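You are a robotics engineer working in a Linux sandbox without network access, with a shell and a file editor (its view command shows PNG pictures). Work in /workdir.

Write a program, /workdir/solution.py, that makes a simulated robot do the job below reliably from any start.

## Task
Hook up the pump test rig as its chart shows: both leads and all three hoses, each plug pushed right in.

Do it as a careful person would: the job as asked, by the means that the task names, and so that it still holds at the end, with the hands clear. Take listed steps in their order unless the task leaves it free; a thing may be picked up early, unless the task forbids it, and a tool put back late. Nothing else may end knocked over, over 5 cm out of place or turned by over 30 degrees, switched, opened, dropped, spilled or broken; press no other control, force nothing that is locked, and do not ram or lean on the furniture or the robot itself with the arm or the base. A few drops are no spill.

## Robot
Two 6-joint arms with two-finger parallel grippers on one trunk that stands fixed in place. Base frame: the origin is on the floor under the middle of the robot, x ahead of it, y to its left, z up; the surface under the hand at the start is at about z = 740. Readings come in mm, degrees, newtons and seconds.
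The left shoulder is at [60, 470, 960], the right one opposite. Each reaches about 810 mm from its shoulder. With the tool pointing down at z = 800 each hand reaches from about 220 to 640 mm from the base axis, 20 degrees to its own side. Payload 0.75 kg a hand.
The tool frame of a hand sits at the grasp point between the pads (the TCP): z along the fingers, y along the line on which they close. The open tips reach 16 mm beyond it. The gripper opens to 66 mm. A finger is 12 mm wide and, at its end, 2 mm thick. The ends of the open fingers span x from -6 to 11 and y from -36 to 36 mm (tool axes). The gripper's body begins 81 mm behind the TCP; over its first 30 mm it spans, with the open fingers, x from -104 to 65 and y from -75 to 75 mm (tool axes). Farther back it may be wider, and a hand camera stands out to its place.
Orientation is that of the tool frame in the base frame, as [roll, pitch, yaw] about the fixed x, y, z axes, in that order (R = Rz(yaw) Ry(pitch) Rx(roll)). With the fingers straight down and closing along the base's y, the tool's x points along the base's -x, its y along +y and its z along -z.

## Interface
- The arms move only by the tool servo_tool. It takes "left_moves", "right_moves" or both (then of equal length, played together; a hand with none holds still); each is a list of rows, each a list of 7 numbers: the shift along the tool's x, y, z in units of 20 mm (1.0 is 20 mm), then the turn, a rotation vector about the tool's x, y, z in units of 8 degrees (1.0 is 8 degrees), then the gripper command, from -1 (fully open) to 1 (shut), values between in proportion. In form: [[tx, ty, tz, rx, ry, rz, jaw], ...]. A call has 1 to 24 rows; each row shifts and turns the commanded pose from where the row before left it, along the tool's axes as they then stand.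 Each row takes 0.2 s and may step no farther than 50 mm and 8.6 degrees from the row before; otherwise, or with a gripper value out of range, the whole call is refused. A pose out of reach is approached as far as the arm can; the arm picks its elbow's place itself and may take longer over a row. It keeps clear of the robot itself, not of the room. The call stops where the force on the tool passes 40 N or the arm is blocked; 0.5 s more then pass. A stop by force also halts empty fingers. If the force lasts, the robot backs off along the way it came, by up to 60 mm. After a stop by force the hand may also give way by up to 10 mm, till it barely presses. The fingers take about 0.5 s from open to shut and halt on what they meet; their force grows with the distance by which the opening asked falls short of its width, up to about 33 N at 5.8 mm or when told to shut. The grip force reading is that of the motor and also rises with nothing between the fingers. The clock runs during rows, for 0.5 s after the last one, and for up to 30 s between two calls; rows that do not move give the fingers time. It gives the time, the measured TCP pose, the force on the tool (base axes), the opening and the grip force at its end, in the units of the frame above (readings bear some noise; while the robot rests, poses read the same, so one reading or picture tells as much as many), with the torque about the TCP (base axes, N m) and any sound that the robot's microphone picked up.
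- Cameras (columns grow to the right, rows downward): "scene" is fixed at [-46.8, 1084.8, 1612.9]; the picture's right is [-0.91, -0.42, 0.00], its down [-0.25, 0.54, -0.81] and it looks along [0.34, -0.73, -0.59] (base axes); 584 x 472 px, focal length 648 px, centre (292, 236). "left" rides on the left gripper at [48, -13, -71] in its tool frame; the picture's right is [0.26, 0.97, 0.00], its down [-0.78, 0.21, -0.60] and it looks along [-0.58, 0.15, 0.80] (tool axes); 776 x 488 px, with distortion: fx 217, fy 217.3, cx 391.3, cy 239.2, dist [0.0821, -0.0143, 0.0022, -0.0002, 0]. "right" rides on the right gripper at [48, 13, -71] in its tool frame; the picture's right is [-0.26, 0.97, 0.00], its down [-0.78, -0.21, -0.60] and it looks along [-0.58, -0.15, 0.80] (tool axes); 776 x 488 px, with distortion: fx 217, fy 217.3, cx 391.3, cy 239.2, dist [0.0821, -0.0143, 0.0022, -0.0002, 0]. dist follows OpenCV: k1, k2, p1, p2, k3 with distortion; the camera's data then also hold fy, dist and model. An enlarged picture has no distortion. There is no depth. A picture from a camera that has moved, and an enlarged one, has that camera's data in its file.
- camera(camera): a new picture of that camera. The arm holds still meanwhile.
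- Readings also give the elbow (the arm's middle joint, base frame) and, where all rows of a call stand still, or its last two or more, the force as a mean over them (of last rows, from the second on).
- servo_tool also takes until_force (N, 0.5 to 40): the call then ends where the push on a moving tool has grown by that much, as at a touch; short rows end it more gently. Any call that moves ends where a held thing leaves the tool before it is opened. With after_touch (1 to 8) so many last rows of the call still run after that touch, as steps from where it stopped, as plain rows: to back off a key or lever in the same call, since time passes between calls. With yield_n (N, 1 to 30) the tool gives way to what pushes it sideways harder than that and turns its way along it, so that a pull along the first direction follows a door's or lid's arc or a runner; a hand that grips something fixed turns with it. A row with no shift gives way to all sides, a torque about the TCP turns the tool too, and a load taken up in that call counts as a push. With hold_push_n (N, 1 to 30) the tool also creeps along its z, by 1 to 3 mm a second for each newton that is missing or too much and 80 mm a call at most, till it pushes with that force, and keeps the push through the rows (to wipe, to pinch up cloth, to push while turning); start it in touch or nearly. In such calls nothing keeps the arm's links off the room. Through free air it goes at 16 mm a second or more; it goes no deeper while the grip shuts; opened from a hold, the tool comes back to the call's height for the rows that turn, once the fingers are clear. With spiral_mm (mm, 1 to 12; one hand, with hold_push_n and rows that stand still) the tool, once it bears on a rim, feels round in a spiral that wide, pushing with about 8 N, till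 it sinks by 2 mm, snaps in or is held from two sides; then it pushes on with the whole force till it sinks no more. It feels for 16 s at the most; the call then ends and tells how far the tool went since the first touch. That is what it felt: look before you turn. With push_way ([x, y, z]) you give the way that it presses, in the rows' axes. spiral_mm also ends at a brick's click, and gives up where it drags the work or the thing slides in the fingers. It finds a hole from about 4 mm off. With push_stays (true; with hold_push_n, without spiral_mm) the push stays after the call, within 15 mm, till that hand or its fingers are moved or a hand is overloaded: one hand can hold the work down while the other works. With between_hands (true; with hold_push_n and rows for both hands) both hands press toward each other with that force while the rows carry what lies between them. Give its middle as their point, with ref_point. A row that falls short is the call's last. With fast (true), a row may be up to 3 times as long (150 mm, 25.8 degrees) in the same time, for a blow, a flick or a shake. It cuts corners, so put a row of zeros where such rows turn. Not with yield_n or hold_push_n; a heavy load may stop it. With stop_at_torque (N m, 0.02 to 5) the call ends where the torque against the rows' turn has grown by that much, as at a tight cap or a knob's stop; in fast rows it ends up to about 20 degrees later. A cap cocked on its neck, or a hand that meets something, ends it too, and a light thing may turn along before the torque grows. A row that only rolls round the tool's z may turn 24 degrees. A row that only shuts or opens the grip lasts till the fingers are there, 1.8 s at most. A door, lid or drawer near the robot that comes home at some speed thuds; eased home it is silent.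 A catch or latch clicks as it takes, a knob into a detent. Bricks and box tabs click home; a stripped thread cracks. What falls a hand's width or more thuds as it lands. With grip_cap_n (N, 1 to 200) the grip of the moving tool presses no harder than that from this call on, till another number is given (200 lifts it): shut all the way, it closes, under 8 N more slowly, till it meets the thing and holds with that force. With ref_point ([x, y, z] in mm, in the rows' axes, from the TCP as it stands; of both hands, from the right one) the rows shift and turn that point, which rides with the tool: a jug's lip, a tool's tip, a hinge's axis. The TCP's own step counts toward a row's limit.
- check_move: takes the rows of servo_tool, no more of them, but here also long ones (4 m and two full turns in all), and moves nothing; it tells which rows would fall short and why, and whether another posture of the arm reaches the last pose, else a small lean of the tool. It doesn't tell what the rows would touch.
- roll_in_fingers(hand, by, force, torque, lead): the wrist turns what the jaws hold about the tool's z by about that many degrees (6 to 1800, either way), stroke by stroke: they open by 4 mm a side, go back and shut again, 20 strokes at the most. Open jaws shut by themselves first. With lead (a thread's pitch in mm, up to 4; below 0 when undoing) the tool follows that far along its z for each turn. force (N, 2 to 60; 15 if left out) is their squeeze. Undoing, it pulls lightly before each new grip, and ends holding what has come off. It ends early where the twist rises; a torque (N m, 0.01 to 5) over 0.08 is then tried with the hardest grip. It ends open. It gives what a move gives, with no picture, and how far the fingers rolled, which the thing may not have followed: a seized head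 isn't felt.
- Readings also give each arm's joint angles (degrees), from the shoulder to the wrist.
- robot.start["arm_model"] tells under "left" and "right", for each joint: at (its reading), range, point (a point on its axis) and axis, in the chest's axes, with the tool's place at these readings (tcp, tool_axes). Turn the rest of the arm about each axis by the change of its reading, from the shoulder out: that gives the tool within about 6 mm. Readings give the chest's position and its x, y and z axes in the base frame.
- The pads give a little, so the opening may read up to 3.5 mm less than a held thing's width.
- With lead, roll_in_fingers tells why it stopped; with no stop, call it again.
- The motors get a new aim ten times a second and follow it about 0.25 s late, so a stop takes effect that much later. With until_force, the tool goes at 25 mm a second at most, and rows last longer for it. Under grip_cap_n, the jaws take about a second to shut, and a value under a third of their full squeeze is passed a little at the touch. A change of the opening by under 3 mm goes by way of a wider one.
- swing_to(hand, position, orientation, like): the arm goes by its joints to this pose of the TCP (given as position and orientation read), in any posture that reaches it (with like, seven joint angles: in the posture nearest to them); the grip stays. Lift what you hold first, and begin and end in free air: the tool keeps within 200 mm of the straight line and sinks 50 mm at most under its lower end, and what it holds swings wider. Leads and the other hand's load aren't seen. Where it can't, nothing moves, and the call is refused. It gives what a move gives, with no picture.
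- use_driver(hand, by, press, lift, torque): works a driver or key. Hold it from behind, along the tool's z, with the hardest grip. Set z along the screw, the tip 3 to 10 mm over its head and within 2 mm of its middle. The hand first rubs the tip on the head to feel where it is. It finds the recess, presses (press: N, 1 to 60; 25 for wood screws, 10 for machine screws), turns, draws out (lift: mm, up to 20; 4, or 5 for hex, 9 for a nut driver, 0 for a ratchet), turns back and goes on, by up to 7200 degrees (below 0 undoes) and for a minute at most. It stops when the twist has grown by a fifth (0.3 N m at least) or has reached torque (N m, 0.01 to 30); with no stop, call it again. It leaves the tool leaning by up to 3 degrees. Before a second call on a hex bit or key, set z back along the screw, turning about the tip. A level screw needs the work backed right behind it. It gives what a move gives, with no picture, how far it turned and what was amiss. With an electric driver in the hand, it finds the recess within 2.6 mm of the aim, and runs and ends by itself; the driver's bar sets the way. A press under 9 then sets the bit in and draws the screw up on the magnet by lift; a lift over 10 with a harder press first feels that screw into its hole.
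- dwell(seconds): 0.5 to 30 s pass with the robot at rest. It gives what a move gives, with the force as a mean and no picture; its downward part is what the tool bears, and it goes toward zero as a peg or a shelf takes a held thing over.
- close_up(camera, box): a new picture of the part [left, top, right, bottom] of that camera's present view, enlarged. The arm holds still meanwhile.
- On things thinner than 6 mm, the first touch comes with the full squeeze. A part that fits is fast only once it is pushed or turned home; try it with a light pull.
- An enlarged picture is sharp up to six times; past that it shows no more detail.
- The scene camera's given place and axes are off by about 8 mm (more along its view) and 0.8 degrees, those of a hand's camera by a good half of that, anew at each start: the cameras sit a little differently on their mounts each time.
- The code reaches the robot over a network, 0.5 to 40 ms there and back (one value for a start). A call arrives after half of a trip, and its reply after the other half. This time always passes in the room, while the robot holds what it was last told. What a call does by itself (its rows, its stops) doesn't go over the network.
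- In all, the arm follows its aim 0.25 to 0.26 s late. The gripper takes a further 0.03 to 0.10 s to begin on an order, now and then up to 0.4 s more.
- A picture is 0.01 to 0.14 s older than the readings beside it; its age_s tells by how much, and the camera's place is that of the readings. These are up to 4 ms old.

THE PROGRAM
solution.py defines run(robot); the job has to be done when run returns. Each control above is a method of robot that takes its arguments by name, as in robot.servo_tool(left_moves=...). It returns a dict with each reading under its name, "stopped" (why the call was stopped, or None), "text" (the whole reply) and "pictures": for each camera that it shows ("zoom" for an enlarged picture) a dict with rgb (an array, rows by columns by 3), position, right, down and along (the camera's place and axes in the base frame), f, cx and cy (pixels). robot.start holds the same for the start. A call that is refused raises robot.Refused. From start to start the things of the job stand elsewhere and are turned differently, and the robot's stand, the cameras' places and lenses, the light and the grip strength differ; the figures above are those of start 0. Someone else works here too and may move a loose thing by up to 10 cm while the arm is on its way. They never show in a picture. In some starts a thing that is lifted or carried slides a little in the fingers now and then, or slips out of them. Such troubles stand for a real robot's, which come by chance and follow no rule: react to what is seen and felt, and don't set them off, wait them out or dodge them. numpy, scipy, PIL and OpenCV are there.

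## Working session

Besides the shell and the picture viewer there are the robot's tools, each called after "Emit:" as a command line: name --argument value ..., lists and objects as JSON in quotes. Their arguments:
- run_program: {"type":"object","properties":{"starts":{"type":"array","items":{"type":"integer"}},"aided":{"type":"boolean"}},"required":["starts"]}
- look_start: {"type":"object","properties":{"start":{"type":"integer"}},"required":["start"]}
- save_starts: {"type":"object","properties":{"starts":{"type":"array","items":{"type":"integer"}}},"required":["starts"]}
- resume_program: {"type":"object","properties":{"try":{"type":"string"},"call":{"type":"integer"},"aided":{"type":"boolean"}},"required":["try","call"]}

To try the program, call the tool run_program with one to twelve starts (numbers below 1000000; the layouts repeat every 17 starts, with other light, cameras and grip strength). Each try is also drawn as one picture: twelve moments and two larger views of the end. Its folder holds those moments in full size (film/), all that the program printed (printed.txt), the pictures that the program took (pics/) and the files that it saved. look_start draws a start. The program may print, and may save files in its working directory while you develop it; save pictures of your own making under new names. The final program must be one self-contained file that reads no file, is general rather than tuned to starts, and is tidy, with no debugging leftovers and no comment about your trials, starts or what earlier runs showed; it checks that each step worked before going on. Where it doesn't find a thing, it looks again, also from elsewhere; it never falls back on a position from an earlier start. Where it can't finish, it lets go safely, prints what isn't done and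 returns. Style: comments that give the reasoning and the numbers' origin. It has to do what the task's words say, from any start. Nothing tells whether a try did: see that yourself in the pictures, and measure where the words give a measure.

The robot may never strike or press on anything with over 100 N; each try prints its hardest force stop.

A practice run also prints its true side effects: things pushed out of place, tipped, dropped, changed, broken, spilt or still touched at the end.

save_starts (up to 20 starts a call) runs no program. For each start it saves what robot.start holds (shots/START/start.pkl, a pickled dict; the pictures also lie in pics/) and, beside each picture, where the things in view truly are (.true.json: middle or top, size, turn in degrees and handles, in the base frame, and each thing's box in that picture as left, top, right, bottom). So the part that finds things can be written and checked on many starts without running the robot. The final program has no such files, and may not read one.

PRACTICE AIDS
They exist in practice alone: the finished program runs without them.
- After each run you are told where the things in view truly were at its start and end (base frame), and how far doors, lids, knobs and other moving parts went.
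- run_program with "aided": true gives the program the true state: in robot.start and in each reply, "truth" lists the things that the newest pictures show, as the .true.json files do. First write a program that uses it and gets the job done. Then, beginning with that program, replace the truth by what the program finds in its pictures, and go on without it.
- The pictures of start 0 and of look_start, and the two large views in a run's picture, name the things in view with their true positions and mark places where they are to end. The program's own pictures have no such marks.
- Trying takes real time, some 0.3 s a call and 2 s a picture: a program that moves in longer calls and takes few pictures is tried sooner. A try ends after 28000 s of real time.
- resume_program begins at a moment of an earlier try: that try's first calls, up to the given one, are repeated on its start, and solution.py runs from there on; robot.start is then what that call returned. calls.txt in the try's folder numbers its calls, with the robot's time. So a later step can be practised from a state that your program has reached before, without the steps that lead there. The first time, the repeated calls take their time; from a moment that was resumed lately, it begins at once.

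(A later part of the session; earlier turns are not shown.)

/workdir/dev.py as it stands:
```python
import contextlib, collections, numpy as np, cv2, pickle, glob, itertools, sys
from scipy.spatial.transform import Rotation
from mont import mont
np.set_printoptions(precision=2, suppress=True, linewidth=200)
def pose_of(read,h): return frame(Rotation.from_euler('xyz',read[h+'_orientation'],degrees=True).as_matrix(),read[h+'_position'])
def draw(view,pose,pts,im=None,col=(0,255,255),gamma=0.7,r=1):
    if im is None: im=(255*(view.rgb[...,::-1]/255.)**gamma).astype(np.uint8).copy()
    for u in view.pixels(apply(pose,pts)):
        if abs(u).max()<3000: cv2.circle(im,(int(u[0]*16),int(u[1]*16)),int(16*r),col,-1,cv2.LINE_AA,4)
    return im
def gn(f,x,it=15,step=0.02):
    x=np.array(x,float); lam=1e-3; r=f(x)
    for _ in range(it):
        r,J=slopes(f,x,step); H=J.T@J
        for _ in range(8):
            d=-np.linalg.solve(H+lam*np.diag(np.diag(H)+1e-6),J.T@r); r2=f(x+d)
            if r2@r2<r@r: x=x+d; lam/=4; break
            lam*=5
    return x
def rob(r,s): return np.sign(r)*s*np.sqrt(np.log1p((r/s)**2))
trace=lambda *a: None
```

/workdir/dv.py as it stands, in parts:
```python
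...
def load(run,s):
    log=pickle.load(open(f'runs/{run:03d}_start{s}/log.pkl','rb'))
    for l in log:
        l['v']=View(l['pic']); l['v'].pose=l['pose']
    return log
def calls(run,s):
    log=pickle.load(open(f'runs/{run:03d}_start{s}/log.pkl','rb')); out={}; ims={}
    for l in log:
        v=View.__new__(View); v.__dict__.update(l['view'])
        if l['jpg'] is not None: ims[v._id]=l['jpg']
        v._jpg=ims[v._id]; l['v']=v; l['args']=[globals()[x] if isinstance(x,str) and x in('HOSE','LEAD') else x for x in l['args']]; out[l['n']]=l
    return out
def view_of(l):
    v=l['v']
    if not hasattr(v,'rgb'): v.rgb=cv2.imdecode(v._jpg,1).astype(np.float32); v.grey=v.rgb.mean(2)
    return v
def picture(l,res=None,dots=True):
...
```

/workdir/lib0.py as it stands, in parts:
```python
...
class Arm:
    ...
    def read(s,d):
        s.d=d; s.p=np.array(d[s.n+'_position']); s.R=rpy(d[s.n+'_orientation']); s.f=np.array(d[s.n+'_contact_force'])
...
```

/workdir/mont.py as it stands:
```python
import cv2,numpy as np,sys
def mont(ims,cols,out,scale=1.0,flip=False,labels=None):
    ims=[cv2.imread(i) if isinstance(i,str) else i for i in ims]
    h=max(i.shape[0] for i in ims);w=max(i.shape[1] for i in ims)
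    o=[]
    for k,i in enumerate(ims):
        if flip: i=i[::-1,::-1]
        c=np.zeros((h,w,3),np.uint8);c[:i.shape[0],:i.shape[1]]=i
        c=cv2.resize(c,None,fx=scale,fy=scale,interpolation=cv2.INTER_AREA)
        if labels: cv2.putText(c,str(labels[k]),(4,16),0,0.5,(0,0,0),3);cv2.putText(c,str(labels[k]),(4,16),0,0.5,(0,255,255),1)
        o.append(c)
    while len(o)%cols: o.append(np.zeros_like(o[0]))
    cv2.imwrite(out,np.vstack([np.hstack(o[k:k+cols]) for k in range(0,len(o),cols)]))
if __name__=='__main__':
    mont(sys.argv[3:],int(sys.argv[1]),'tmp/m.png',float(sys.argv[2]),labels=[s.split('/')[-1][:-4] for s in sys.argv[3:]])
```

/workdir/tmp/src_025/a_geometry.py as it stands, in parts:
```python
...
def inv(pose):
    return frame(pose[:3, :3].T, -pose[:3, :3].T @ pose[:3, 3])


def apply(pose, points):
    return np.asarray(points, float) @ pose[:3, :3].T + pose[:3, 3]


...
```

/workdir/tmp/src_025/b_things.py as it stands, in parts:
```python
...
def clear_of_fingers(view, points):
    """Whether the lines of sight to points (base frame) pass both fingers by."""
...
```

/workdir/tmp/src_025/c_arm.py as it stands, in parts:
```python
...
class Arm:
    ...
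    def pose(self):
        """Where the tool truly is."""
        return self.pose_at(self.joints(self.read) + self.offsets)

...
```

```bash
cd /workdir && cat src/e_job.py
```

```text
# ------------------------------------------------------------------------------ one plug

def look_closely(arm, cable, guess):
    """From above a plug, finds its exact pose; if a cable hides it, looks from either side."""
    above = arm.pose
    for aside in (0, -25, 25):
        if aside:
            if ease(arm, [shift(y=aside) @ above]) < 0:
                continue
            arm.travel(shift(y=aside) @ above, step=12)
        view = arm.look(apply(guess, cable.shape.middle), 85)
        plug, support = refit_tipped(view, cable.colour, cable.shape, guess)
        trace(' refit', round(support, 2), six_of(inv(levelled(guess)) @ plug), round(plug[2, 3], 1))
        if support >= 0.5:
            return plug
    cable.duds.append(inv(arm.rig) @ guess)
    raise Failed("the plug doesn't show where it was seen")


def grip_plug(way, shape, plug, door=0.0):
    """From above a plug, comes down and grips it; returns its pose in the tool frame.

    With a door, the fingers come down that far to its left and cross just over it, so that they
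    push a cable that hangs above it aside instead of catching it between them.
    """
    arm, plug, tool = way.arm, twisted(plug, way.twist), inv(held_at(way.pitch))
    arm.grip(shape.width + PLAY + 0.3 * abs(way.twist))  # a plug that lies askew is wider
    arm.travel(*(plug @ shift(0, y, z) @ tool
                 for y, z in ((door, LOOK_HEIGHT), (door, OVER_PLUG), (0, OVER_PLUG))), step=10)
    for _ in range(5):  # each go adds the way that is left to the command, a few newtons at most
        arm.travel(plug @ tool, step=8)
        off = apply(inv(plug) @ arm.pose, PAD_POINT) + [GRIP_BACK, 0, 0]
        trace(' off', off, arm.force)
        if np.all(np.abs(off) < [4, 3, 3]):
            arm.grip(0)
            trace(' grip', arm.width)
            check_grip(arm, shape)
            return held_at(way.pitch) @ shift(-off[0], 0, -off[2])
        if np.linalg.norm(arm.force) > 20:  # more than friction and a hanging cable explain
            break
    raise Failed("the fingers don't get down beside the plug")


def check_grip(arm, shape):
    """Fails unless the fingers' opening fits one plug."""
    # The pads give about 1 mm; a plug gripped by its corners is 2 mm wider, with a cable more.
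    if not shape.width - 3 < arm.width < shape.width + 2:
        raise Failed(f"the fingers hold {arm.width:.1f} mm, which isn't one plug")


def line_up(arm, cable, held, mouth, margin):
    """Shows plug and socket to the camera together; returns their poses as it sees them.

    Seen from one place, the two share the error of the hand's reading, so it cancels.
    """
    shape = cable.shape
    for _ in range(3):
        # Held low and toward the camera's side, the plug leaves the ring and a margin in view.
        eye, top = apply(inv(held), arm.mount[:3, 3]), shape.width / 2
        drop = margin + RING_RADIUS + top + STAND_OFF * (eye[2] - top) / eye[0]
        arm.travel(mouth @ shift(-STAND_OFF, 0.4 * eye[1], -max(0, drop)) @ inv(held), step=15)
        check_grip(arm, shape)
        before = held
        held, support = fit_held(arm.look(apply(arm.pose @ held, [-20, 0, 0]), 90),
                                 cable.colour, shape, held)
        trace(' held', round(support, 2), six_of(inv(before) @ held), arm.width)
        if support < 0.45:
            raise Failed("the plug doesn't show clearly between the fingers")
        if ease(arm, [mouth @ inv(held)]) < -3 or apply(inv(held), PAD_POINT)[0] > -10:
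            raise Failed("the plug has slid too far in the fingers")
        if np.abs(six_of(inv(before) @ held)).max() < 4:
            break
    seen, support = fit_socket(arm.look(mouth[:3, 3], 65), mouth, shape.hole_radius)
    trace(' socket', round(support, 2), six_of(inv(mouth) @ seen)[:3])
    if support < 0.35:
        raise Failed("the socket doesn't show")
    return held, seen


class Insertion:
    """Feeds a held plug's pin into a socket. Depths are those of the pin's tip, in mm."""

    def __init__(self, arm, shape, held, mouth):
        self.arm, self.mouth, self.pin = arm, mouth, held @ shift(shape.pin)
        # A joint that reverses first crosses its dead band, up to 17 mm at the hand. So the pin
        # comes in on a line along which the waist, too, keeps turning one way.
        waist = np.sin(np.radians(arm.joints(mouth @ inv(self.pin))[0]))
        self.slant = -np.copysign(max(0, 0.4 - abs(waist)), waist)

    def hand_at(self, depth):
        """The tool's pose that has the pin on its line, at this depth."""
        return (shift(y=self.slant * min(0, depth + 2)) @ self.mouth @ shift(depth)
                @ inv(self.pin))

    def joints_at(self, depth):
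        return self.arm.joints(self.hand_at(depth))

    @property
    def depth(self):
        return (inv(self.mouth) @ self.arm.pose @ self.pin)[0, 3]

    @property
    def error(self):
        """The way from the pin's tip to its line."""
        return ((self.hand_at(self.depth) - self.arm.pose) @ self.pin)[:3, 3]

    def approach(self):
        """Steers the pin to the mouth, which takes it from 2 mm off; says if it got there."""
        arm = self.arm
        senses = np.sign(self.joints_at(-2) - self.joints_at(-20))[:3]
        arm.travel(self.hand_at(-24), self.hand_at(-11), step=4)
        asked = self.depth
        for _ in range(14):
            trace('    a', np.r_[self.depth, -self.error[1:]], arm.force)
            depth, miss = self.depth, np.linalg.norm(self.error)
            # In free air the pin trails its steps by under 4 mm; by 7, something is in its way.
            if depth > 0 or (depth > -1.5 and miss > 2) or asked - depth > 7:
                break
            # The farther off the line for the way that is left, the shorter the step.
            ahead = np.clip(2 - 0.4 * depth - 1.2 * miss, 0.5, 2)
            step = self.joints_at(depth + ahead) - self.joints_at(depth)
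            steer = 0.7 * np.linalg.solve(arm.levers(self.pin[:3, 3])[:, :3], self.error)
            step[:3] = senses * np.maximum(senses * (step[:3] + steer), 0)  # no joint reverses
            arm.creep(arm.joints(arm.aim) + step)
            asked += ahead
        arm.slack[:3] = senses * DEAD_BAND[:3]
        return self.depth > -2.5 and np.linalg.norm(self.error) < 2

    def push(self, latched_at=np.inf):
        """Pushes till the plug goes no farther; says if it was heard to snap in.

        A command that simply lay deeper would press sideways nearly as hard as forward, and jam
        the plug. So all but 2 mm of its lead is turned into a pure force along the pin.
        A plug that is latched already won't snap; past the depth latched_at it is pushed lightly.
        """
        arm = self.arm
        lead = arm.joints(arm.aim) - self.joints_at(self.depth)
        per_newton = np.degrees(self.mouth[:3, 0] @ arm.levers(self.pin[:3, 3])) / 1000 / STIFFNESS
        goal, snapped = self.depth, False
        for _ in range(20):
            before = self.depth
            goal = max(goal, before) + 2
            force = 1.5 * (goal - before - 2)
            # The latch takes 5 to 17 N. A pin that stalls in the first 3 mm is on the rim.
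            if force > (10 if before < 3 else 13 if before > latched_at else 22):
                break
            arm.creep(self.joints_at(before + 2) + lead + force * per_newton)
            trace(f'    p {force:.0f}', np.r_[self.depth, -self.error[1:]], arm.force, arm.heard)
            if snapped and self.depth < before + 0.6:
                break
            snapped |= "snap" in arm.heard
        arm.creep(self.joints_at(self.depth - 1) + lead)  # so the hand won't spring when it opens
        return snapped


def plug_in(arm, cable, held, mouth):
    """Puts a held plug home; after a miss it draws back and looks again from another place."""
    for margin in (4, 10, 0, 7):
        held, seen = line_up(arm, cable, held, mouth, margin)
        insertion = Insertion(arm, cable.shape, held, seen)
        if any(insertion.approach() for _ in range(3)) and insertion.push():
            return
        trace(' MISSED')
        arm.travel(insertion.hand_at(-8), step=5)
    raise Failed("the plug doesn't snap in")


def carry(arm, goal):
    """Takes the hand off the rig, over the plugs that are in, and to its goal."""
    back = min(0, -STAND_OFF - GRIP_BACK - apply(inv(arm.rig), arm.pose[:3, 3])[0])
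    first = shift(back) @ arm.pose
    height = arm.rig[2, 3] + CARRY_HEIGHT + PAD_POINT[2]
    arm.travel(first, *(shift(z=height - pose[2, 3]) @ pose for pose in (first, goal)), goal,
               step=18)


def let_go(arm, shape):
    """Opens just enough to leave the plug without touching its neighbours, and draws off."""
    arm.grip(shape.width + PLAY)
    arm.travel(arm.pose @ shift(z=-35), step=12)
    arm.grip(OPEN)


# ------------------------------------------------------------------------------------ job

# The chart that stands behind the rig: each cable with its two sockets, the left one first.
CHART = (("red", LEAD, "TIMER IN", "SUPPLY OUT"),
         ("black", LEAD, "TIMER OUT", "PUMP POWER"),
         ("blue", HOSE, "PUMP IN", "TANK FEED"),
         ("yellow", HOSE, "PUMP OUT", "GAUGE IN"),
         ("green", HOSE, "TANK RETURN", "GAUGE OUT"))

# Places on the table (rig frame) to look at, the likeliest row first; each view spans 200 mm.
SPOTS = np.array([(x, y) for x in (-125, -60, -240) for y in (200, 30, -140, -310)]
                 + [(-125, -450)], float)

# The gap below which a plug counts as right in, after no, one and two presses. A latched plug can
# slide 2 mm; the gap reads to about 0.3 mm, and a small one that pressing leaves is the reading's.
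HOME = (0.8, 1.0, 1.2)


class Cable:
    """A lead or a hose, and what is known of its plugs."""

    def __init__(self, colour, shape, *sockets):
        self.colour, self.shape, self.sockets = colour, shape, sockets
        self.seated = set()  # the sockets that have their plug
        self.plugs = []      # where its loose plugs were last seen (rig frame), left to right
        self.duds = []       # sightings that a closer look didn't bear out
        self.failures = 0

    @property
    def free(self):
        return [socket for socket in self.sockets if socket not in self.seated]

    def legs(self):
        """The courses of its halves that hang from sockets."""
        return [leg(self, socket) for socket in self.sockets if socket in self.seated]

    def courses(self):
        """Roughly where it runs now."""
        return self.legs() + [straight_course(plug) for plug in self.plugs]

    def next_plug(self):
        """The plug to take next and its socket; left goes to left, so the U isn't twisted."""
        def cost(pair):
            plug, socket = pair
            return abs(plug[1, 3] - SOCKETS[socket]) / 150 + sum(
                crowding(leg(self, socket), other) for other in self.plugs if other is not plug)

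        pairs = sorted(zip(itertools.cycle(self.plugs), self.free), key=cost)
        return pairs[self.failures % len(pairs)]  # after a failure, the other end has its turn


class Job:
    """The whole hook-up. One arm works at a time while the other waits at its own side."""

    def __init__(self, robot):
        self.arms = [Arm(robot, "right"), Arm(robot, "left")]
        self.active = None  # the arm that is over the table
        self.cables = [Cable(*row) for row in CHART]
        self.owners = {socket: cable for cable in self.cables for socket in cable.sockets}
        self.gaps = {}      # how far each socket's plug stood out at the last inspection
        self.presses = collections.Counter()

    def go(self, arm, goal):
        """Takes an empty hand up, across as low as the rig allows, and down to its goal."""
        if self.active not in (None, arm):
            self.park(self.active)
        self.active = arm
        for height in np.arange(TABLE + 130, 1000, 25):
            start, end = (shift(z=max(0, height - pose[2, 3])) @ pose for pose in (arm.pose, goal))
            if arm.rig is None or all(clearance(arm.rig, pose) > 15
                                      for pose in arm.path(start, end, 25)):
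                break
        arm.travel(start, end, goal)

    def park(self, arm):
        """Takes an arm back to its own side, out of the other's way."""
        self.go(arm, hand_pose([250, 440 * arm.side, 1010], 15))
        self.active = None

    def bring_camera(self, spot, pitches):
        """Shows a spot (rig frame) to a hand's camera and returns that arm, or None."""
        options = [(rank + 1.5 * (arm is not self.active), arm,
                    view_pose(apply(arm.rig, spot), pitch))
                   for arm in self.arms for rank, pitch in enumerate(pitches)]
        for _, arm, pose in sorted(options, key=lambda option: option[0]):
            if ease(arm, [pose]) > 5:
                self.go(arm, pose)
                return arm
        return None

    def survey(self, arm):
        """Finds the rig with one arm, and by that the errors of its camera and its joints."""
        side = arm.side
        # Viewpoints over the table's near half, well above the rig; the later ones are spares.
        for y, pitch in ((150, 50), (300, 35), (50, 60)):
            self.go(arm, hand_pose([420, side * y, 1050], pitch))
            if arm.find_mount():
                break
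        good = 0
        for x, y, pitch, yaw in ((400, 40, 45, 0), (410, 260, 35, -20), (380, 150, 55, 0),
                                 (360, 0, 35, 0), (380, 330, 45, -30), (330, 120, 30, -10)):
            self.go(arm, hand_pose([x, side * y, 950], pitch, side * yaw))
            good += arm.sight_rig() >= 5
            if good == 2:
                break
        if arm.rig is None:
            raise Failed("the rig's sockets were not found")
        # Two more looks from close by, at the two ends of this arm's part of the rig.
        x, y = arm.rig[:2, 3]
        far_end, pitch = (200, 15) if side > 0 else (-380, 30)
        for pose in (hand_pose([x - 90, y + far_end, 860], pitch),
                     hand_pose([x - 90, side * 30, 850], 45)):
            self.go(arm, pose)
            arm.sight_rig()
        trace(arm.name, six_of(arm.rig), arm.offsets, [len(s[1]) for s in arm.sightings])

    def search(self, cables, spots):
        """Looks over the table, spot by spot, till it has the loose plugs of these cables."""
        found = {cable: [] for cable in cables}
        for x, y in spots:
            arm = self.bring_camera([x, y, 8 - SOCKET_HEIGHT], (0, 10, 20, 30))
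            if arm is None:
                continue
            view = arm.look()
            for cable in cables:
                for support, plug in find_plugs(view, cable.colour, cable.shape, arm.rig):
                    # Of two equally clear sightings, the nearer one is the more exact.
                    worth = support - np.linalg.norm((plug - view.pose)[:3, 3]) / 2000
                    plug = inv(arm.rig) @ plug
                    worth -= 0.15 * sum(np.linalg.norm((plug - dud)[:3, 3]) < 15
                                        for dud in cable.duds)
                    found[cable].append((worth, plug))
                found[cable] = distinct(found[cable], cable.shape, 22)[:len(cable.free)]
            if all(sum(worth > 0.6 for worth, _ in found[cable]) == len(cable.free)
                   for cable in cables):
                break
        for cable in cables:
            cable.plugs = sorted((plug for _, plug in found[cable]), key=lambda plug: -plug[1, 3])
            trace(cable.colour, [(round(w, 2), p[:3, 3].round(), round(heading(p))) for w, p in found[cable]])

    def come_over(self, cable, plug, socket):
        """Brings a hand over a plug; returns the way chosen and the plug's pose (rig frame)."""
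        courses = [course for other in self.cables if other is not cable
                   for course in other.courses()]
        for _ in range(2):  # a plug that proves to lie otherwise may need another way
            way = plan(self.arms, plug, socket, courses)
            trace('==', cable.colour, socket, round(way.score, 1), way.arm.name, way.twist, way.pitch, way.roll, '' if way.spot is None else ('RELAY', six_of(way.spot)))
            if way.score == -np.inf:
                raise Failed("no arm reaches the plug")
            arm, tool = way.arm, inv(held_at(way.pitch))
            guess = levelled(arm.rig @ plug)
            self.go(arm, shift(z=LOOK_HEIGHT) @ twisted(guess, way.twist) @ tool)
            seen = look_closely(arm, cable, guess)
            plug = inv(arm.rig) @ seen
            if seen[:3, 0] @ guess[:3, 0] > np.cos(np.radians(9)):
                break
        return way, plug

    def move(self, cable, plug, socket):
        """Takes a plug (rig frame) to its socket, or to a spot where it can be gripped anew."""
        way, seen = self.come_over(cable, plug, socket)
        door = side_door(way, seen, [course for other in self.cables for course in other.legs()])
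        trace(f' DOOR {door} {seen[:2, 3]}' if door else '', end='')
        arm, tool = way.arm, inv(held_at(way.pitch))
        try:
            held = grip_plug(way, cable.shape, arm.rig @ seen, door)
            grasp = arm.pose @ shift(y=door)
            arm.travel(shift(z=OVER_PLUG - 4) @ arm.pose, shift(z=OVER_PLUG) @ grasp, step=12)
            cable.plugs = [other for other in cable.plugs if other is not plug]
            if way.spot is not None:
                cable.plugs.append(way.spot)
                carry(arm, shift(z=3) @ arm.rig @ way.spot @ tool)
                return
            try:
                mouth = socket_pose(arm.rig, socket, way.roll)
                carry(arm, shift(z=CARRY_HEIGHT) @ mouth @ shift(-STAND_OFF) @ inv(held))
                plug_in(arm, cable, held, mouth)
                cable.seated.add(socket)
            except Failed:
                cable.plugs.append(plug)
                arm.grip(0)
                if arm.width > cable.shape.width - 3:  # still held: lay it back, don't drop it
                    carry(arm, shift(z=2) @ grasp)
                raise
        finally:
            let_go(arm, cable.shape)

    def connect(self, cable):
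        """Plugs in both ends of a cable; after two failures it leaves the rest for later."""
        allowed = cable.failures + 2
        for _ in range(6):
            if not cable.free or cable.failures == allowed:
                break
            try:
                # A plug is looked for afresh each time: its cable or someone may have moved it.
                near = np.mean([plug[:2, 3] - [15, 0] for plug in cable.plugs]
                               or [[-120, SOCKETS[cable.free[0]]]], 0)
                self.search([cable], [near] + sorted(SPOTS, key=lambda at: np.hypot(*(at - near))))
                if not cable.plugs:
                    raise Failed("no loose plug was found")
                self.move(cable, *cable.next_plug())
            except Failed as why:
                print(f"Setback with the {cable.colour} cable: {why}")
                cable.failures += 1

    def measure(self, socket):
        """How far a socket's plug stands out (mm), or None if two views don't show it there."""
        cable = self.owners[socket]
        for pitches in ((30, 40, 20), (45, 55, 15)):
            arm = self.bring_camera([-15, SOCKETS[socket], 0], pitches)
            if arm is not None:
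                mouth = socket_pose(arm.rig, socket)
                view = arm.look(apply(mouth, [-15, 0, 0]), 65)
                gap = fit_seated(view, cable.colour, cable.shape, mouth)
                trace('inspect', socket, gap and round(gap, 2))
                if gap is not None:
                    return gap
        return None

    def press_home(self, socket):
        """Grips a plug that stands out of its socket and pushes it in."""
        cable, gap = self.owners[socket], self.gaps[socket]
        anyhow = np.full((len(TWISTS), len(PITCHES)), np.inf)
        way = max((best_way(arm, anyhow, socket_ease(arm, socket)) for arm in self.arms),
                  key=lambda way: way.score)
        trace('== PRESS', cable.colour, socket, round(way.score, 1), way.arm.name, way.pitch, way.roll)
        arm, plug = way.arm, socket_pose(way.arm.rig, socket, way.roll) @ shift(-gap)
        self.go(arm, plug @ shift(z=LOOK_HEIGHT) @ inv(held_at(way.pitch)))
        try:
            held = grip_plug(way, cable.shape, look_closely(arm, cable, plug) @ frame(rx(way.roll)))
            insertion = Insertion(arm, cable.shape, held, arm.pose @ held @ shift(gap))
            insertion.push(latched_at=cable.shape.pin - 1)
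            self.presses[socket] += 1
        finally:
            let_go(arm, cable.shape)

    def inspect(self):
        """Looks at every socket, touching nothing, since one cable may have tugged at another."""
        self.gaps = {}
        for socket in SOCKETS:
            gap = self.measure(socket)
            if gap is None:
                self.owners[socket].seated.discard(socket)
            else:
                self.owners[socket].seated.add(socket)
                self.gaps[socket] = gap

    def undone(self):
        """The sockets whose plugs haven't been seen right in."""
        return [socket for socket in SOCKETS
                if self.gaps.get(socket, np.inf) >= HOME[min(self.presses[socket], 2)]]

    def work(self):
        """Finds everything, then plugs, presses and inspects till nothing is left to do."""
        for arm in self.arms:
            self.park(arm)
        for arm in self.arms:
            self.survey(arm)
        self.search(self.cables, SPOTS[:4])
        for _ in range(6):  # the first round plugs in; the others mend what it has left
            for cable in best_order([cable for cable in self.cables if cable.free]):
                self.connect(cable)
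            for socket in self.undone():
                if socket in self.gaps:
                    with setbacks(f"at {socket}"):
                        self.press_home(socket)
            with setbacks("in the inspection"):
                self.inspect()
            if not self.undone():
                break

    def clear_away(self):
        """Leaves both hands open and away from the rig."""
        if self.active is not None:
            self.active.grip(OPEN)
            self.park(self.active)


@contextlib.contextmanager
def setbacks(where):
    """Reports a step that fails and lets the job go on."""
    try:
        yield
    except Failed as why:
        print(f"Setback {where}: {why}")


def run(robot):
    job = Job(robot)
    with setbacks("that ends the work"):
        job.work()
    with setbacks("in clearing away"):
        job.clear_away()
    missing = [f"{job.owners[socket].colour} in {socket}" for socket in job.undone()]
    print("Not done: " + ", ".join(missing) if missing else "All ten plugs are seen right in.")
```

```bash
cd /workdir && ls runs/025_start2013/pics | grep zoom.png | tr '\n' ' '; echo; cat pv.py; cat t16.py; head -30 runs/025_start2013/calls.txt | cut -c1-200
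```

```text
006_zoom.png 022_zoom.png 055_zoom.png 068_zoom.png 069_zoom.png 086_zoom.png 098_zoom.png 099_zoom.png 125_zoom.png 134_zoom.png 135_zoom.png 165_zoom.png 174_zoom.png 175_zoom.png 204_zoom.png 212_zoom.png 213_zoom.png 246_zoom.png 254_zoom.png 255_zoom.png 284_zoom.png 292_zoom.png 293_zoom.png 321_zoom.png 331_zoom.png 333_zoom.png 334_zoom.png 344_zoom.png 352_zoom.png 353_zoom.png 365_zoom.png 374_zoom.png 375_zoom.png 404_zoom.png 412_zoom.png 413_zoom.png 441_zoom.png 443_zoom.png 445_zoom.png 447_zoom.png 449_zoom.png 452_zoom.png 454_zoom.png 456_zoom.png 458_zoom.png 460_zoom.png 464_zoom.png 466_zoom.png 468_zoom.png 474_zoom.png 482_zoom.png 483_zoom.png 508_zoom.png 517_zoom.png 518_zoom.png 527_zoom.png 536_zoom.png 537_zoom.png 546_zoom.png 554_zoom.png 555_zoom.png 565_zoom.png 573_zoom.png 574_zoom.png 601_zoom.png 616_zoom.png 618_zoom.png 620_zoom.png 622_zoom.png 624_zoom.png 627_zoom.png 629_zoom.png 631_zoom.png 635_zoom.png 637_zoom.png 639_zoom.png 644_zoom.png 653_zoom.png 654_zoom.png 663_zoom.png 671_zoom.png 672_zoom.png 679_zoom.png 681_zoom.png 683_zoom.png 686_zoom.png 688_zoom.png 690_zoom.png 692_zoom.png 694_zoom.png 698_zoom.png 700_zoom.png 702_zoom.png 707_zoom.png 716_zoom.png 717_zoom.png 726_zoom.png 734_zoom.png 735_zoom.png 742_zoom.png 744_zoom.png 746_zoom.png 748_zoom.png 751_zoom.png 753_zoom.png 755_zoom.png 757_zoom.png 761_zoom.png 763_zoom.png 765_zoom.png 770_zoom.png 778_zoom.png 779_zoom.png 789_zoom.png 797_zoom.png 798_zoom.png 819_zoom.png 821_zoom.png 823_zoom.png 825_zoom.png 827_zoom.png 829_zoom.png 831_zoom.png 836_zoom.png 838_zoom.png 840_zoom.png 
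import sys,glob,cv2,numpy as np
from mont import mont
ims=[];lab=[]
for a in sys.argv[1:]:
    r,s,*ns=map(int,a.split(','))
    for n in ns:
        f=glob.glob(f'runs/{r:03d}_start{s}/pics/{n:03d}_*.png')[0]
        ims.append((255*(cv2.imread(f)/255.)**.7).astype(np.uint8)); lab.append(f'{s}/{n}')
mont(ims,3,'tmp/m.png',.6,flip=True,labels=lab)
exec(open('dv.py').read())
import json
from PIL import Image
def pic(r,s,n):
    f=glob.glob(f'runs/{r:03d}_start{s}/pics/{n:03d}_*.png')[0]
    d=json.load(open(f[:-4]+'.json')); d['rgb']=np.array(Image.open(f).convert('RGB')); return View(d)
ims=[];lab=[]
_fr=fit_ring; last=(np.eye(4),0)
def fit_ring(*a):
    global last; last=_fr(*a); return last
for n in (472,527,568,608,648,691):
    v=pic(24,1010,n); eye=v.pose[:3,3]; ax=v.pose[:3,:3]@v.rays(v.size/2)
    d=np.linalg.norm(np.array([560,67,791.3])-eye)
    mouth=shift(*(eye+ax*d+[15,0,0]))
    g=fit_seated(v,'yellow',HOSE,mouth); P,sup=refit_plug(v,'yellow',HOSE,mouth)
    print(n,g,sup,last[1],six_of(inv(mouth)@P))
    im=draw(v,inv(v.pose)@P,HOSE.marks(v,inv(v.pose)@P)[0],r=.7); im=draw(v,inv(v.pose)@last[0],11*np.c_[np.zeros(40),circle(40)],im,col=(0,0,255),r=.7)
    ims.append(cv2.resize(im[150:430,240:540],None,fx=2.4,fy=2.4,interpolation=cv2.INTER_CUBIC)); lab.append(str(n))
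mont(ims[:3],3,'tmp/m.png',.7,flip=True,labels=lab)
1 5.3 s servo_tool
2 9.6 s servo_tool
3 14.4 s servo_tool
4 14.4 s close_up
5 17.2 s servo_tool
6 17.2 s camera
7 21.7 s servo_tool
8 21.8 s camera
9 25.7 s servo_tool
10 25.7 s camera
11 28.4 s servo_tool
12 28.5 s camera
13 34.2 s servo_tool
14 35.6 s servo_tool
15 40.3 s servo_tool
16 40.4 s close_up
17 42.9 s servo_tool
18 42.9 s camera
19 47.7 s servo_tool
20 47.8 s camera
21 50.5 s servo_tool
22 50.5 s camera
23 55.3 s servo_tool
24 55.4 s camera
25 60.5 s servo_tool
26 60.5 s camera
27 65.6 s servo_tool
28 65.7 s camera
29 71.0 s servo_tool
30 71.1 s camera
```

```bash
cd /workdir && python3 pv.py 25,2013,69,99,135,175,334,353,375,483,537,654,717,798
```

```text
(no output)
```

View /workdir/tmp/m.png

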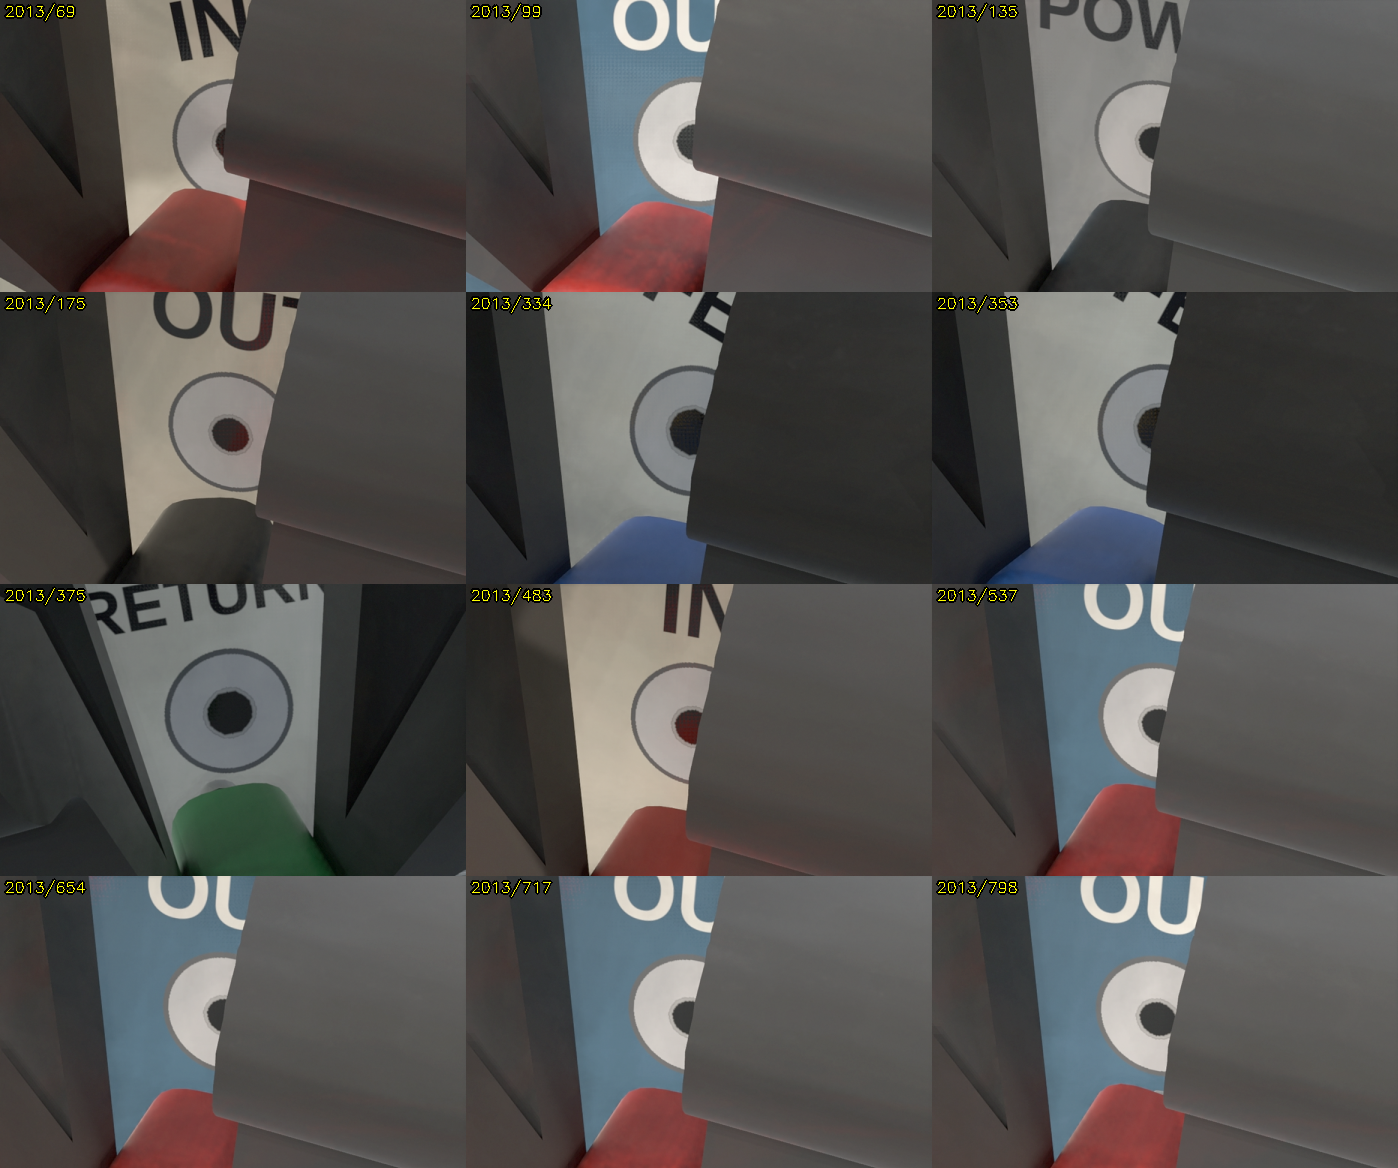

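```bash
cd /workdir && cat dv.py | head -60; cat > t17.py <<'E'
exec(open('solution.py').read())
import json,glob,sys,re,os
from PIL import Image
def pic(f):
    d=json.load(open(f[:-4]+'.json')); d['rgb']=np.array(Image.open(f).convert('RGB')); return d
f=sorted(glob.glob('runs/025_start2013/pics/*zoom.png'))[1]
print({k:v for k,v in pic(f).items() if k!='rgb'})
print({k:v for k,v in pic('runs/025_start2013/pics/000_left.png').items() if k!='rgb'})
E
python3 t17.py; ls runs/025_start2013; ls shots | wc -l
```

```text
exec(open('dev.py').read())
import glob
for f in sorted(glob.glob('src/[a-z]_*.py')): exec(compile(open(f).read(),f,'exec'))
def load(run,s):
    log=pickle.load(open(f'runs/{run:03d}_start{s}/log.pkl','rb'))
    for l in log:
        l['v']=View(l['pic']); l['v'].pose=l['pose']
    return log
def calls(run,s):
    log=pickle.load(open(f'runs/{run:03d}_start{s}/log.pkl','rb')); out={}; ims={}
    for l in log:
        v=View.__new__(View); v.__dict__.update(l['view'])
        if l['jpg'] is not None: ims[v._id]=l['jpg']
        v._jpg=ims[v._id]; l['v']=v; l['args']=[globals()[x] if isinstance(x,str) and x in('HOSE','LEAD') else x for x in l['args']]; out[l['n']]=l
    return out
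def view_of(l):
    v=l['v']
    if not hasattr(v,'rgb'): v.rgb=cv2.imdecode(v._jpg,1).astype(np.float32); v.grey=v.rgb.mean(2)
    return v
def picture(l,res=None,dots=True):
    v=view_of(l); res=l['res'] if res is None else res; im=draw(v,np.eye(4),np.zeros((0,3)))
    if not dots: return im
    if l['fn']=='find_plugs':
        for sup,P in res: im=draw(v,inv(v.pose)@P,l['args'][1].marks(v,inv(v.pose)@P)[0][::3],im)
    elif l['fn']=='fit_socket':
        r=np.c_[np.zeros(24),circle(24)]; im=draw(v,inv(v.pose)@res[0],np.vstack([11*r,l['args'][1]*r]),im,r=1.5)
    else:
        P=inv(v.pose)@(v.tool@res[0] if l['fn']=='fit_held' else res[0]); im=draw(v,P,l['args'][1].marks(v,P)[0][::2],im,r=1.5)
    return im
def show(run,s,ns,cols=3,scale=.6):
    C=calls(run,s); mont([picture(C[n]) for n in ns],cols,'tmp/m.png',scale,flip=True,labels=[f"{n} {C[n]['fn']}" for n in ns])

def heading(pose): return np.degrees(np.arctan2(pose[1, 0], pose[0, 0]))
{'position': [335.8, 137.2, 1056.9], 'right': [-0.1664, 0.9695, -0.1798], 'down': [0.0437, 0.1894, 0.981], 'along': [0.9851, 0.1554, -0.0738], 'f': 535.4, 'cx': 381.8, 'cy': 278.9, 'age_s': 0.015}
{'position': [252.6, 175.5, 1199.5], 'right': [-0.2528, 0.9674, 0.0175], 'down': [0.7837, 0.1941, 0.5901], 'along': [0.5674, 0.163, -0.8072], 'f': 217.0, 'cx': 391.3, 'cy': 239.2, 'fy': 217.3, 'dist': [0.0821, -0.0143, 0.0022, -0.0002, 0], 'model': 'radial', 'age_s': 0.025}
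calls.txt
film
film.png
pics
printed.txt
solution.py
17
```

```bash
cd /workdir && python3 pv.py 25,2013,22,6,112 25,1012,22,6 25,1013,22 2>&1 | tail -2; cat build.sh; cat src/x_dev.py 2>/dev/null || cat x_dev.py
```

```text
      ~~~~~~~~~~~~~~~~~~~~~~~~~~~~~~~~~~~~~~~~~~~~~~~~~~~~~~^^^
IndexError: list index out of range
#!/bin/bash
# usage: build.sh [extra files]; without extras the trace lines are left out
cd /workdir
if [ $# = 0 ]; then cat src/[0a-z]_*.py | grep -v "^ *trace(" > solution.py; else cat src/[0a-z]_*.py "$@" > solution.py; fi
python3 -m py_compile solution.py
import sys,pickle,os,traceback
DEV=dict(n=0,log=[],calls=0,moves=[])
trace=print
def heading(pose): return np.degrees(np.arctan2(pose[1, 0], pose[0, 0]))
def dev_setup(robot):
    np.set_printoptions(precision=1, suppress=True, linewidth=200, legacy='1.25')
    g=globals()
    def wrap(name):
        f=g[name]
        def w(view,*a,**k):
            r=f(view,*a,**k); DEV['n']+=1
            if not hasattr(view,'_id'): view._id=DEV['n']; jpg=cv2.imencode('.png',view.rgb.astype(np.uint8))[1]
            else: jpg=None
            if name!='find_plugs' or jpg is not None: print(f"[{DEV['n']} t={DEV.get('t',0):.0f} c={DEV['calls']}]",end='')
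            DEV['log'].append(dict(fn=name,n=DEV['n'],jpg=jpg,view={k:v for k,v in view.__dict__.items() if k not in('rgb','grey')},args=[('HOSE' if x is HOSE else 'LEAD' if x is LEAD else x) for x in a],res=r))
            return r
        g[name]=w
    for n in ('find_plugs','refit_plug','fit_held','fit_socket','fit_seated'):
        if n in g: wrap(n)
    send=Arm.send
    def logged(a,aims):
        try: send(a,aims)
        finally: DEV['moves'].append(dict(c=DEV['calls'],name=a.name,aim=a.joints(a.aim),read=a.joints(a.read),force=a.force,n=len(aims),width=a.width,heard=a.heard))
    Arm.send=logged
class Spy:
    def __init__(s,r): s.r=r; s.start=r.start; s.Refused=r.Refused
    def __getattr__(s,n):
        f=getattr(s.r,n)
        def w(**k):
            r=f(**k); DEV['calls']+=1; DEV['t']=r.get('time',DEV.get('t',0))
            if r.get('stopped'): print('STOPPED',DEV['calls'],r['stopped'])
            if r.get('heard') and r['heard']!='snap': print('HEARD',DEV['calls'],r['heard'])
            if 'truth' in r: DEV['truth']=r['truth']
            return r
        return w
def resumed_job(robot):
    spy=Spy(robot); now=robot.start
    if 'left' not in now.get('pictures',{}) or 'right' not in now['pictures']:
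        now=dict(robot.camera(camera='left')); now['pictures']={**now['pictures'],**robot.camera(camera='right')['pictures']}
        now={**robot.start,**now}; spy.start=now
    return Job(spy)
real_run=run
def run(robot):
    dev_setup(robot); out=sys.stdout; sys.stdout=open('log.txt','w')
    try:
        if 'experiment' in globals(): experiment(resumed_job(robot))
        else: real_run(Spy(robot))
    except Exception: traceback.print_exc(file=sys.stdout); print(traceback.format_exc()[-600:],file=out)
    finally:
        pickle.dump(DEV['log'],open('log.pkl','wb')); pickle.dump(DEV['moves'],open('moves.pkl','wb')); sys.stdout.close(); sys.stdout=out
    txt=open('log.txt').read()
    print(txt.splitlines()[-1],'missed',txt.count('MISSED'),'relay',txt.count('RELAY'),'door',txt.count('DOOR'),'press',txt.count('PRESS'),'stops',txt.count('STOPPED'),'heard',[l.split(None,2)[2] for l in txt.splitlines() if l.startswith('HEARD')],'calls',DEV['calls'],[l[l.index('Setback')+8:][:80] for l in txt.splitlines() if 'Setback' in l])
```

```bash
cd /workdir && ls runs/*/log.pkl | tr '\n' ' '; cat > t17.py <<'E'
exec(open('dv.py').read())
import sys
seen=set()
for f in sorted(glob.glob('runs/02[0-4]_start*/log.pkl')):
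    r,s=int(f[5:8]),int(f.split('start')[1].split('/')[0])
    if s in seen: continue
    seen.add(s)
    C=calls(r,s); eyes={}
    for l in C.values():
        if l['fn']=='fit_socket':
            v=l['v']; e=apply(inv(v.tool),v.pose[:3,3]); eyes.setdefault(tuple(e.round(1)),[]).append(round(l['res'][1],2))
    print(r,s,eyes)
E
OMP_NUM_THREADS=1 python3 t17.py
```

```text
runs/003_start0/log.pkl runs/003_start1/log.pkl runs/003_start10/log.pkl runs/003_start3/log.pkl runs/004_start0/log.pkl runs/005_start0/log.pkl runs/006_start1/log.pkl runs/006_start3/log.pkl runs/006_start8/log.pkl runs/007_start0/log.pkl runs/007_start1/log.pkl runs/007_start2/log.pkl runs/007_start3/log.pkl runs/008_start1/log.pkl runs/010_start1/log.pkl runs/011_start1/log.pkl runs/011_start4/log.pkl runs/012_start1/log.pkl runs/013_start1/log.pkl runs/013_start8/log.pkl runs/014_start1/log.pkl runs/015_start1/log.pkl runs/015_start12/log.pkl runs/015_start7/log.pkl runs/016_start0/log.pkl runs/016_start12/log.pkl runs/016_start2/log.pkl runs/016_start3/log.pkl runs/016_start4/log.pkl runs/017_start0/log.pkl runs/018_start0/log.pkl runs/019_start0/log.pkl runs/020_start10/log.pkl runs/020_start11/log.pkl runs/020_start14/log.pkl runs/020_start8/log.pkl runs/020_start9/log.pkl runs/021_start11/log.pkl runs/021_start13/log.pkl runs/021_start15/log.pkl runs/021_start16/log.pkl runs/021_start5/log.pkl runs/021_start6/log.pkl runs/021_start8/log.pkl runs/022_start103/log.pkl runs/022_start121/log.pkl runs/022_start141/log.pkl runs/023_start103/log.pkl runs/023_start146/log.pkl runs/023_start167/log.pkl runs/023_start184/log.pkl 20 10 {(np.float64(44.4), np.float64(12.1), np.float64(-69.4)): [np.float32(1.0), np.float32(1.0), np.float32(0.5), np.float32(1.0), np.float32(0.5)], (np.float64(52.1), np.float64(-10.4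), np.float64(-72.6)): [np.float32(0.99), np.float32(0.99), np.float32(0.98), np.float32(0.69), np.float32(0.86)]}
20 11 {(np.float64(43.7), np.float64(-16.9), np.float64(-67.1)): [np.float32(0.87), np.float32(0.66), np.float32(0.65), np.float32(0.61), np.float32(0.91), np.float32(0.97), np.float32(0.5)], (np.float64(42.5), np.float64(17.9), np.float64(-63.7)): [np.float32(0.82), np.float32(0.84)]}
20 14 {(np.float64(53.3), np.float64(-12.2), np.float64(-73.8)): [np.float32(0.79), np.float32(0.66), np.float32(0.96), np.float32(0.72), np.float32(1.0)], (np.float64(51.6), np.float64(12.5), np.float64(-75.1)): [np.float32(0.5), np.float32(0.98), np.float32(1.0), np.float32(1.0), np.float32(0.5)]}
20 8 {(np.float64(47.8), np.float64(-10.3), np.float64(-75.4)): [np.float32(0.5), np.float32(0.72), np.float32(0.91), np.float32(0.75), np.float32(0.89)], (np.float64(45.4), np.float64(16.8), np.float64(-67.7)): [np.float32(1.0), np.float32(1.0), np.float32(0.5), np.float32(1.0), np.float32(0.5)]}
20 9 {(np.float64(44.5), np.float64(-9.6), np.float64(-65.9)): [np.float32(0.99), np.float32(0.79), np.float32(0.74), np.float32(0.49), np.float32(0.5), np.float32(0.82)], (np.float64(50.4), np.float64(13.1), np.float64(-69.2)): [np.float32(1.0), np.float32(1.0), np.float32(1.0), np.float32(0.5)]}
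21 13 {(np.float64(42.8), np.float64(-18.4), np.float64(-71.4)): [np.float32(0.85), np.float32(0.59), np.float32(0.64), np.float32(0.5)], (np.float64(46.6), np.float64(5.9), np.float64(-69.2)): [np.float32(1.0), np.float32(0.51), np.float32(1.0), np.float32(1.0), np.float32(1.0), np.float32(0.5)]}
21 15 {(np.float64(42.1), np.float64(-15.1), np.float64(-68.0)): [np.float32(0.75), np.float32(0.62), np.float32(0.99), np.float32(0.7), np.float32(1.0), np.float32(0.5)], (np.float64(52.0), np.float64(12.3), np.float64(-76.9)): [np.float32(1.0), np.float32(1.0), np.float32(1.0), np.float32(0.5)]}
21 16 {(np.float64(47.1), np.float64(-14.8), np.float64(-69.4)): [np.float32(0.71), np.float32(0.5), np.float32(0.99), np.float32(0.73), np.float32(0.87), np.float32(1.0)], (np.float64(47.8), np.float64(9.3), np.float64(-68.8)): [np.float32(1.0), np.float32(0.5), np.float32(1.0), np.float32(0.5)]}
21 5 {(np.float64(48.2), np.float64(-10.2), np.float64(-69.1)): [np.float32(0.91), np.float32(0.72), np.float32(0.99), np.float32(0.97), np.float32(0.5), np.float32(1.0)], (np.float64(45.7), np.float64(13.1), np.float64(-70.0)): [np.float32(1.0), np.float32(1.0), np.float32(1.0), np.float32(0.5)]}
21 6 {(np.float64(45.7), np.float64(-14.6), np.float64(-70.0)): [np.float32(0.98), np.float32(0.53), np.float32(0.9), np.float32(0.84), np.float32(1.0)], (np.float64(48.2), np.float64(13.3), np.float64(-71.3)): [np.float32(0.5), np.float32(1.0), np.float32(1.0), np.float32(1.0), np.float32(0.5)]}
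22 103 {(np.float64(43.3), np.float64(-13.0), np.float64(-69.1)): [np.float32(0.5), np.float32(0.92), np.float32(0.99), np.float32(0.77), np.float32(0.65), np.float32(0.91)], (np.float64(43.6), np.float64(12.0), np.float64(-66.6)): [np.float32(1.0), np.float32(1.0), np.float32(1.0), np.float32(0.51)]}
22 121 {(np.float64(46.6), np.float64(-12.6), np.float64(-67.4)): [np.float32(0.67), np.float32(0.95), np.float32(0.93), np.float32(0.5), np.float32(0.5), np.float32(0.99), np.float32(0.93), np.float32(0.96)], (np.float64(41.9), np.float64(13.1), np.float64(-67.9)): [np.float32(0.96), np.float32(1.0), np.float32(0.5)]}
22 141 {(np.float64(46.7), np.float64(-18.3), np.float64(-70.6)): [np.float32(0.51), np.float32(0.79), np.float32(0.74), np.float32(0.98), np.float32(0.94), np.float32(0.5)], (np.float64(45.7), np.float64(12.6), np.float64(-67.7)): [np.float32(1.0), np.float32(1.0), np.float32(0.5), np.float32(0.99), np.float32(1.0)]}
23 146 {(np.float64(51.7), np.float64(-13.9), np.float64(-73.2)): [np.float32(0.8), np.float32(0.99), np.float32(0.66), np.float32(0.98), np.float32(0.92)], (np.float64(53.5), np.float64(13.7), np.float64(-69.8)): [np.float32(1.0), np.float32(0.5), np.float32(1.0), np.float32(1.0), np.float32(0.5), np.float32(1.0), np.float32(1.0)]}
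23 167 {(np.float64(49.2), np.float64(-10.9), np.float64(-71.8)): [np.float32(0.62), np.float32(0.99), np.float32(0.93), np.float32(0.89), np.float32(1.0), np.float32(0.91)], (np.float64(49.7), np.float64(12.6), np.float64(-70.0)): [np.float32(0.5), np.float32(1.0), np.float32(0.97), np.float32(0.5), np.float32(1.0)]}
23 184 {(np.float64(41.7), np.float64(-10.0), np.float64(-64.6)): [np.float32(0.5), np.float32(0.52), np.float32(0.68), np.float32(0.99), np.float32(1.0), np.float32(0.95)], (np.float64(43.7), np.float64(12.0), np.float64(-73.0)): [np.float32(0.5), np.float32(1.0), np.float32(1.0), np.float32(0.5), np.float32(1.0)]}
```

```bash
cd /workdir && cat > t18.py <<'E'
exec(open('dv.py').read())
ims=[];lab=[]
for r,s,pick in ((21,13,(0,1,2,3,4,5,6,7,8,9)),(20,11,(0,1,2,3,4,5,6,7,8)),(20,10,(0,5))):
    C=calls(r,s); L=[l for l in C.values() if l['fn']=='fit_socket']
    for k in pick:
        l=L[k]; v=view_of(l); e=apply(inv(v.tool),v.pose[:3,3])
        S=l['res'][0]
        g=np.array([[0,y,z] for y in np.arange(-30,31,2.) for z in np.arange(-12,13,4.)])
        ok=clear_of_fingers(v,apply(S,g))
        im=picture(l)
        im=draw(v,inv(v.pose)@S,g[ok],im,col=(0,255,0),r=1.5)
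        ims.append(im); lab.append(f'{s}/{l["n"]} y={e[1]:.1f} {l["res"][1]:.2f}')
mont(ims[:20],4,'tmp/m.png',.45,flip=True,labels=lab)
E
OMP_NUM_THREADS=1 python3 t18.py
```

```text
(no output)
```

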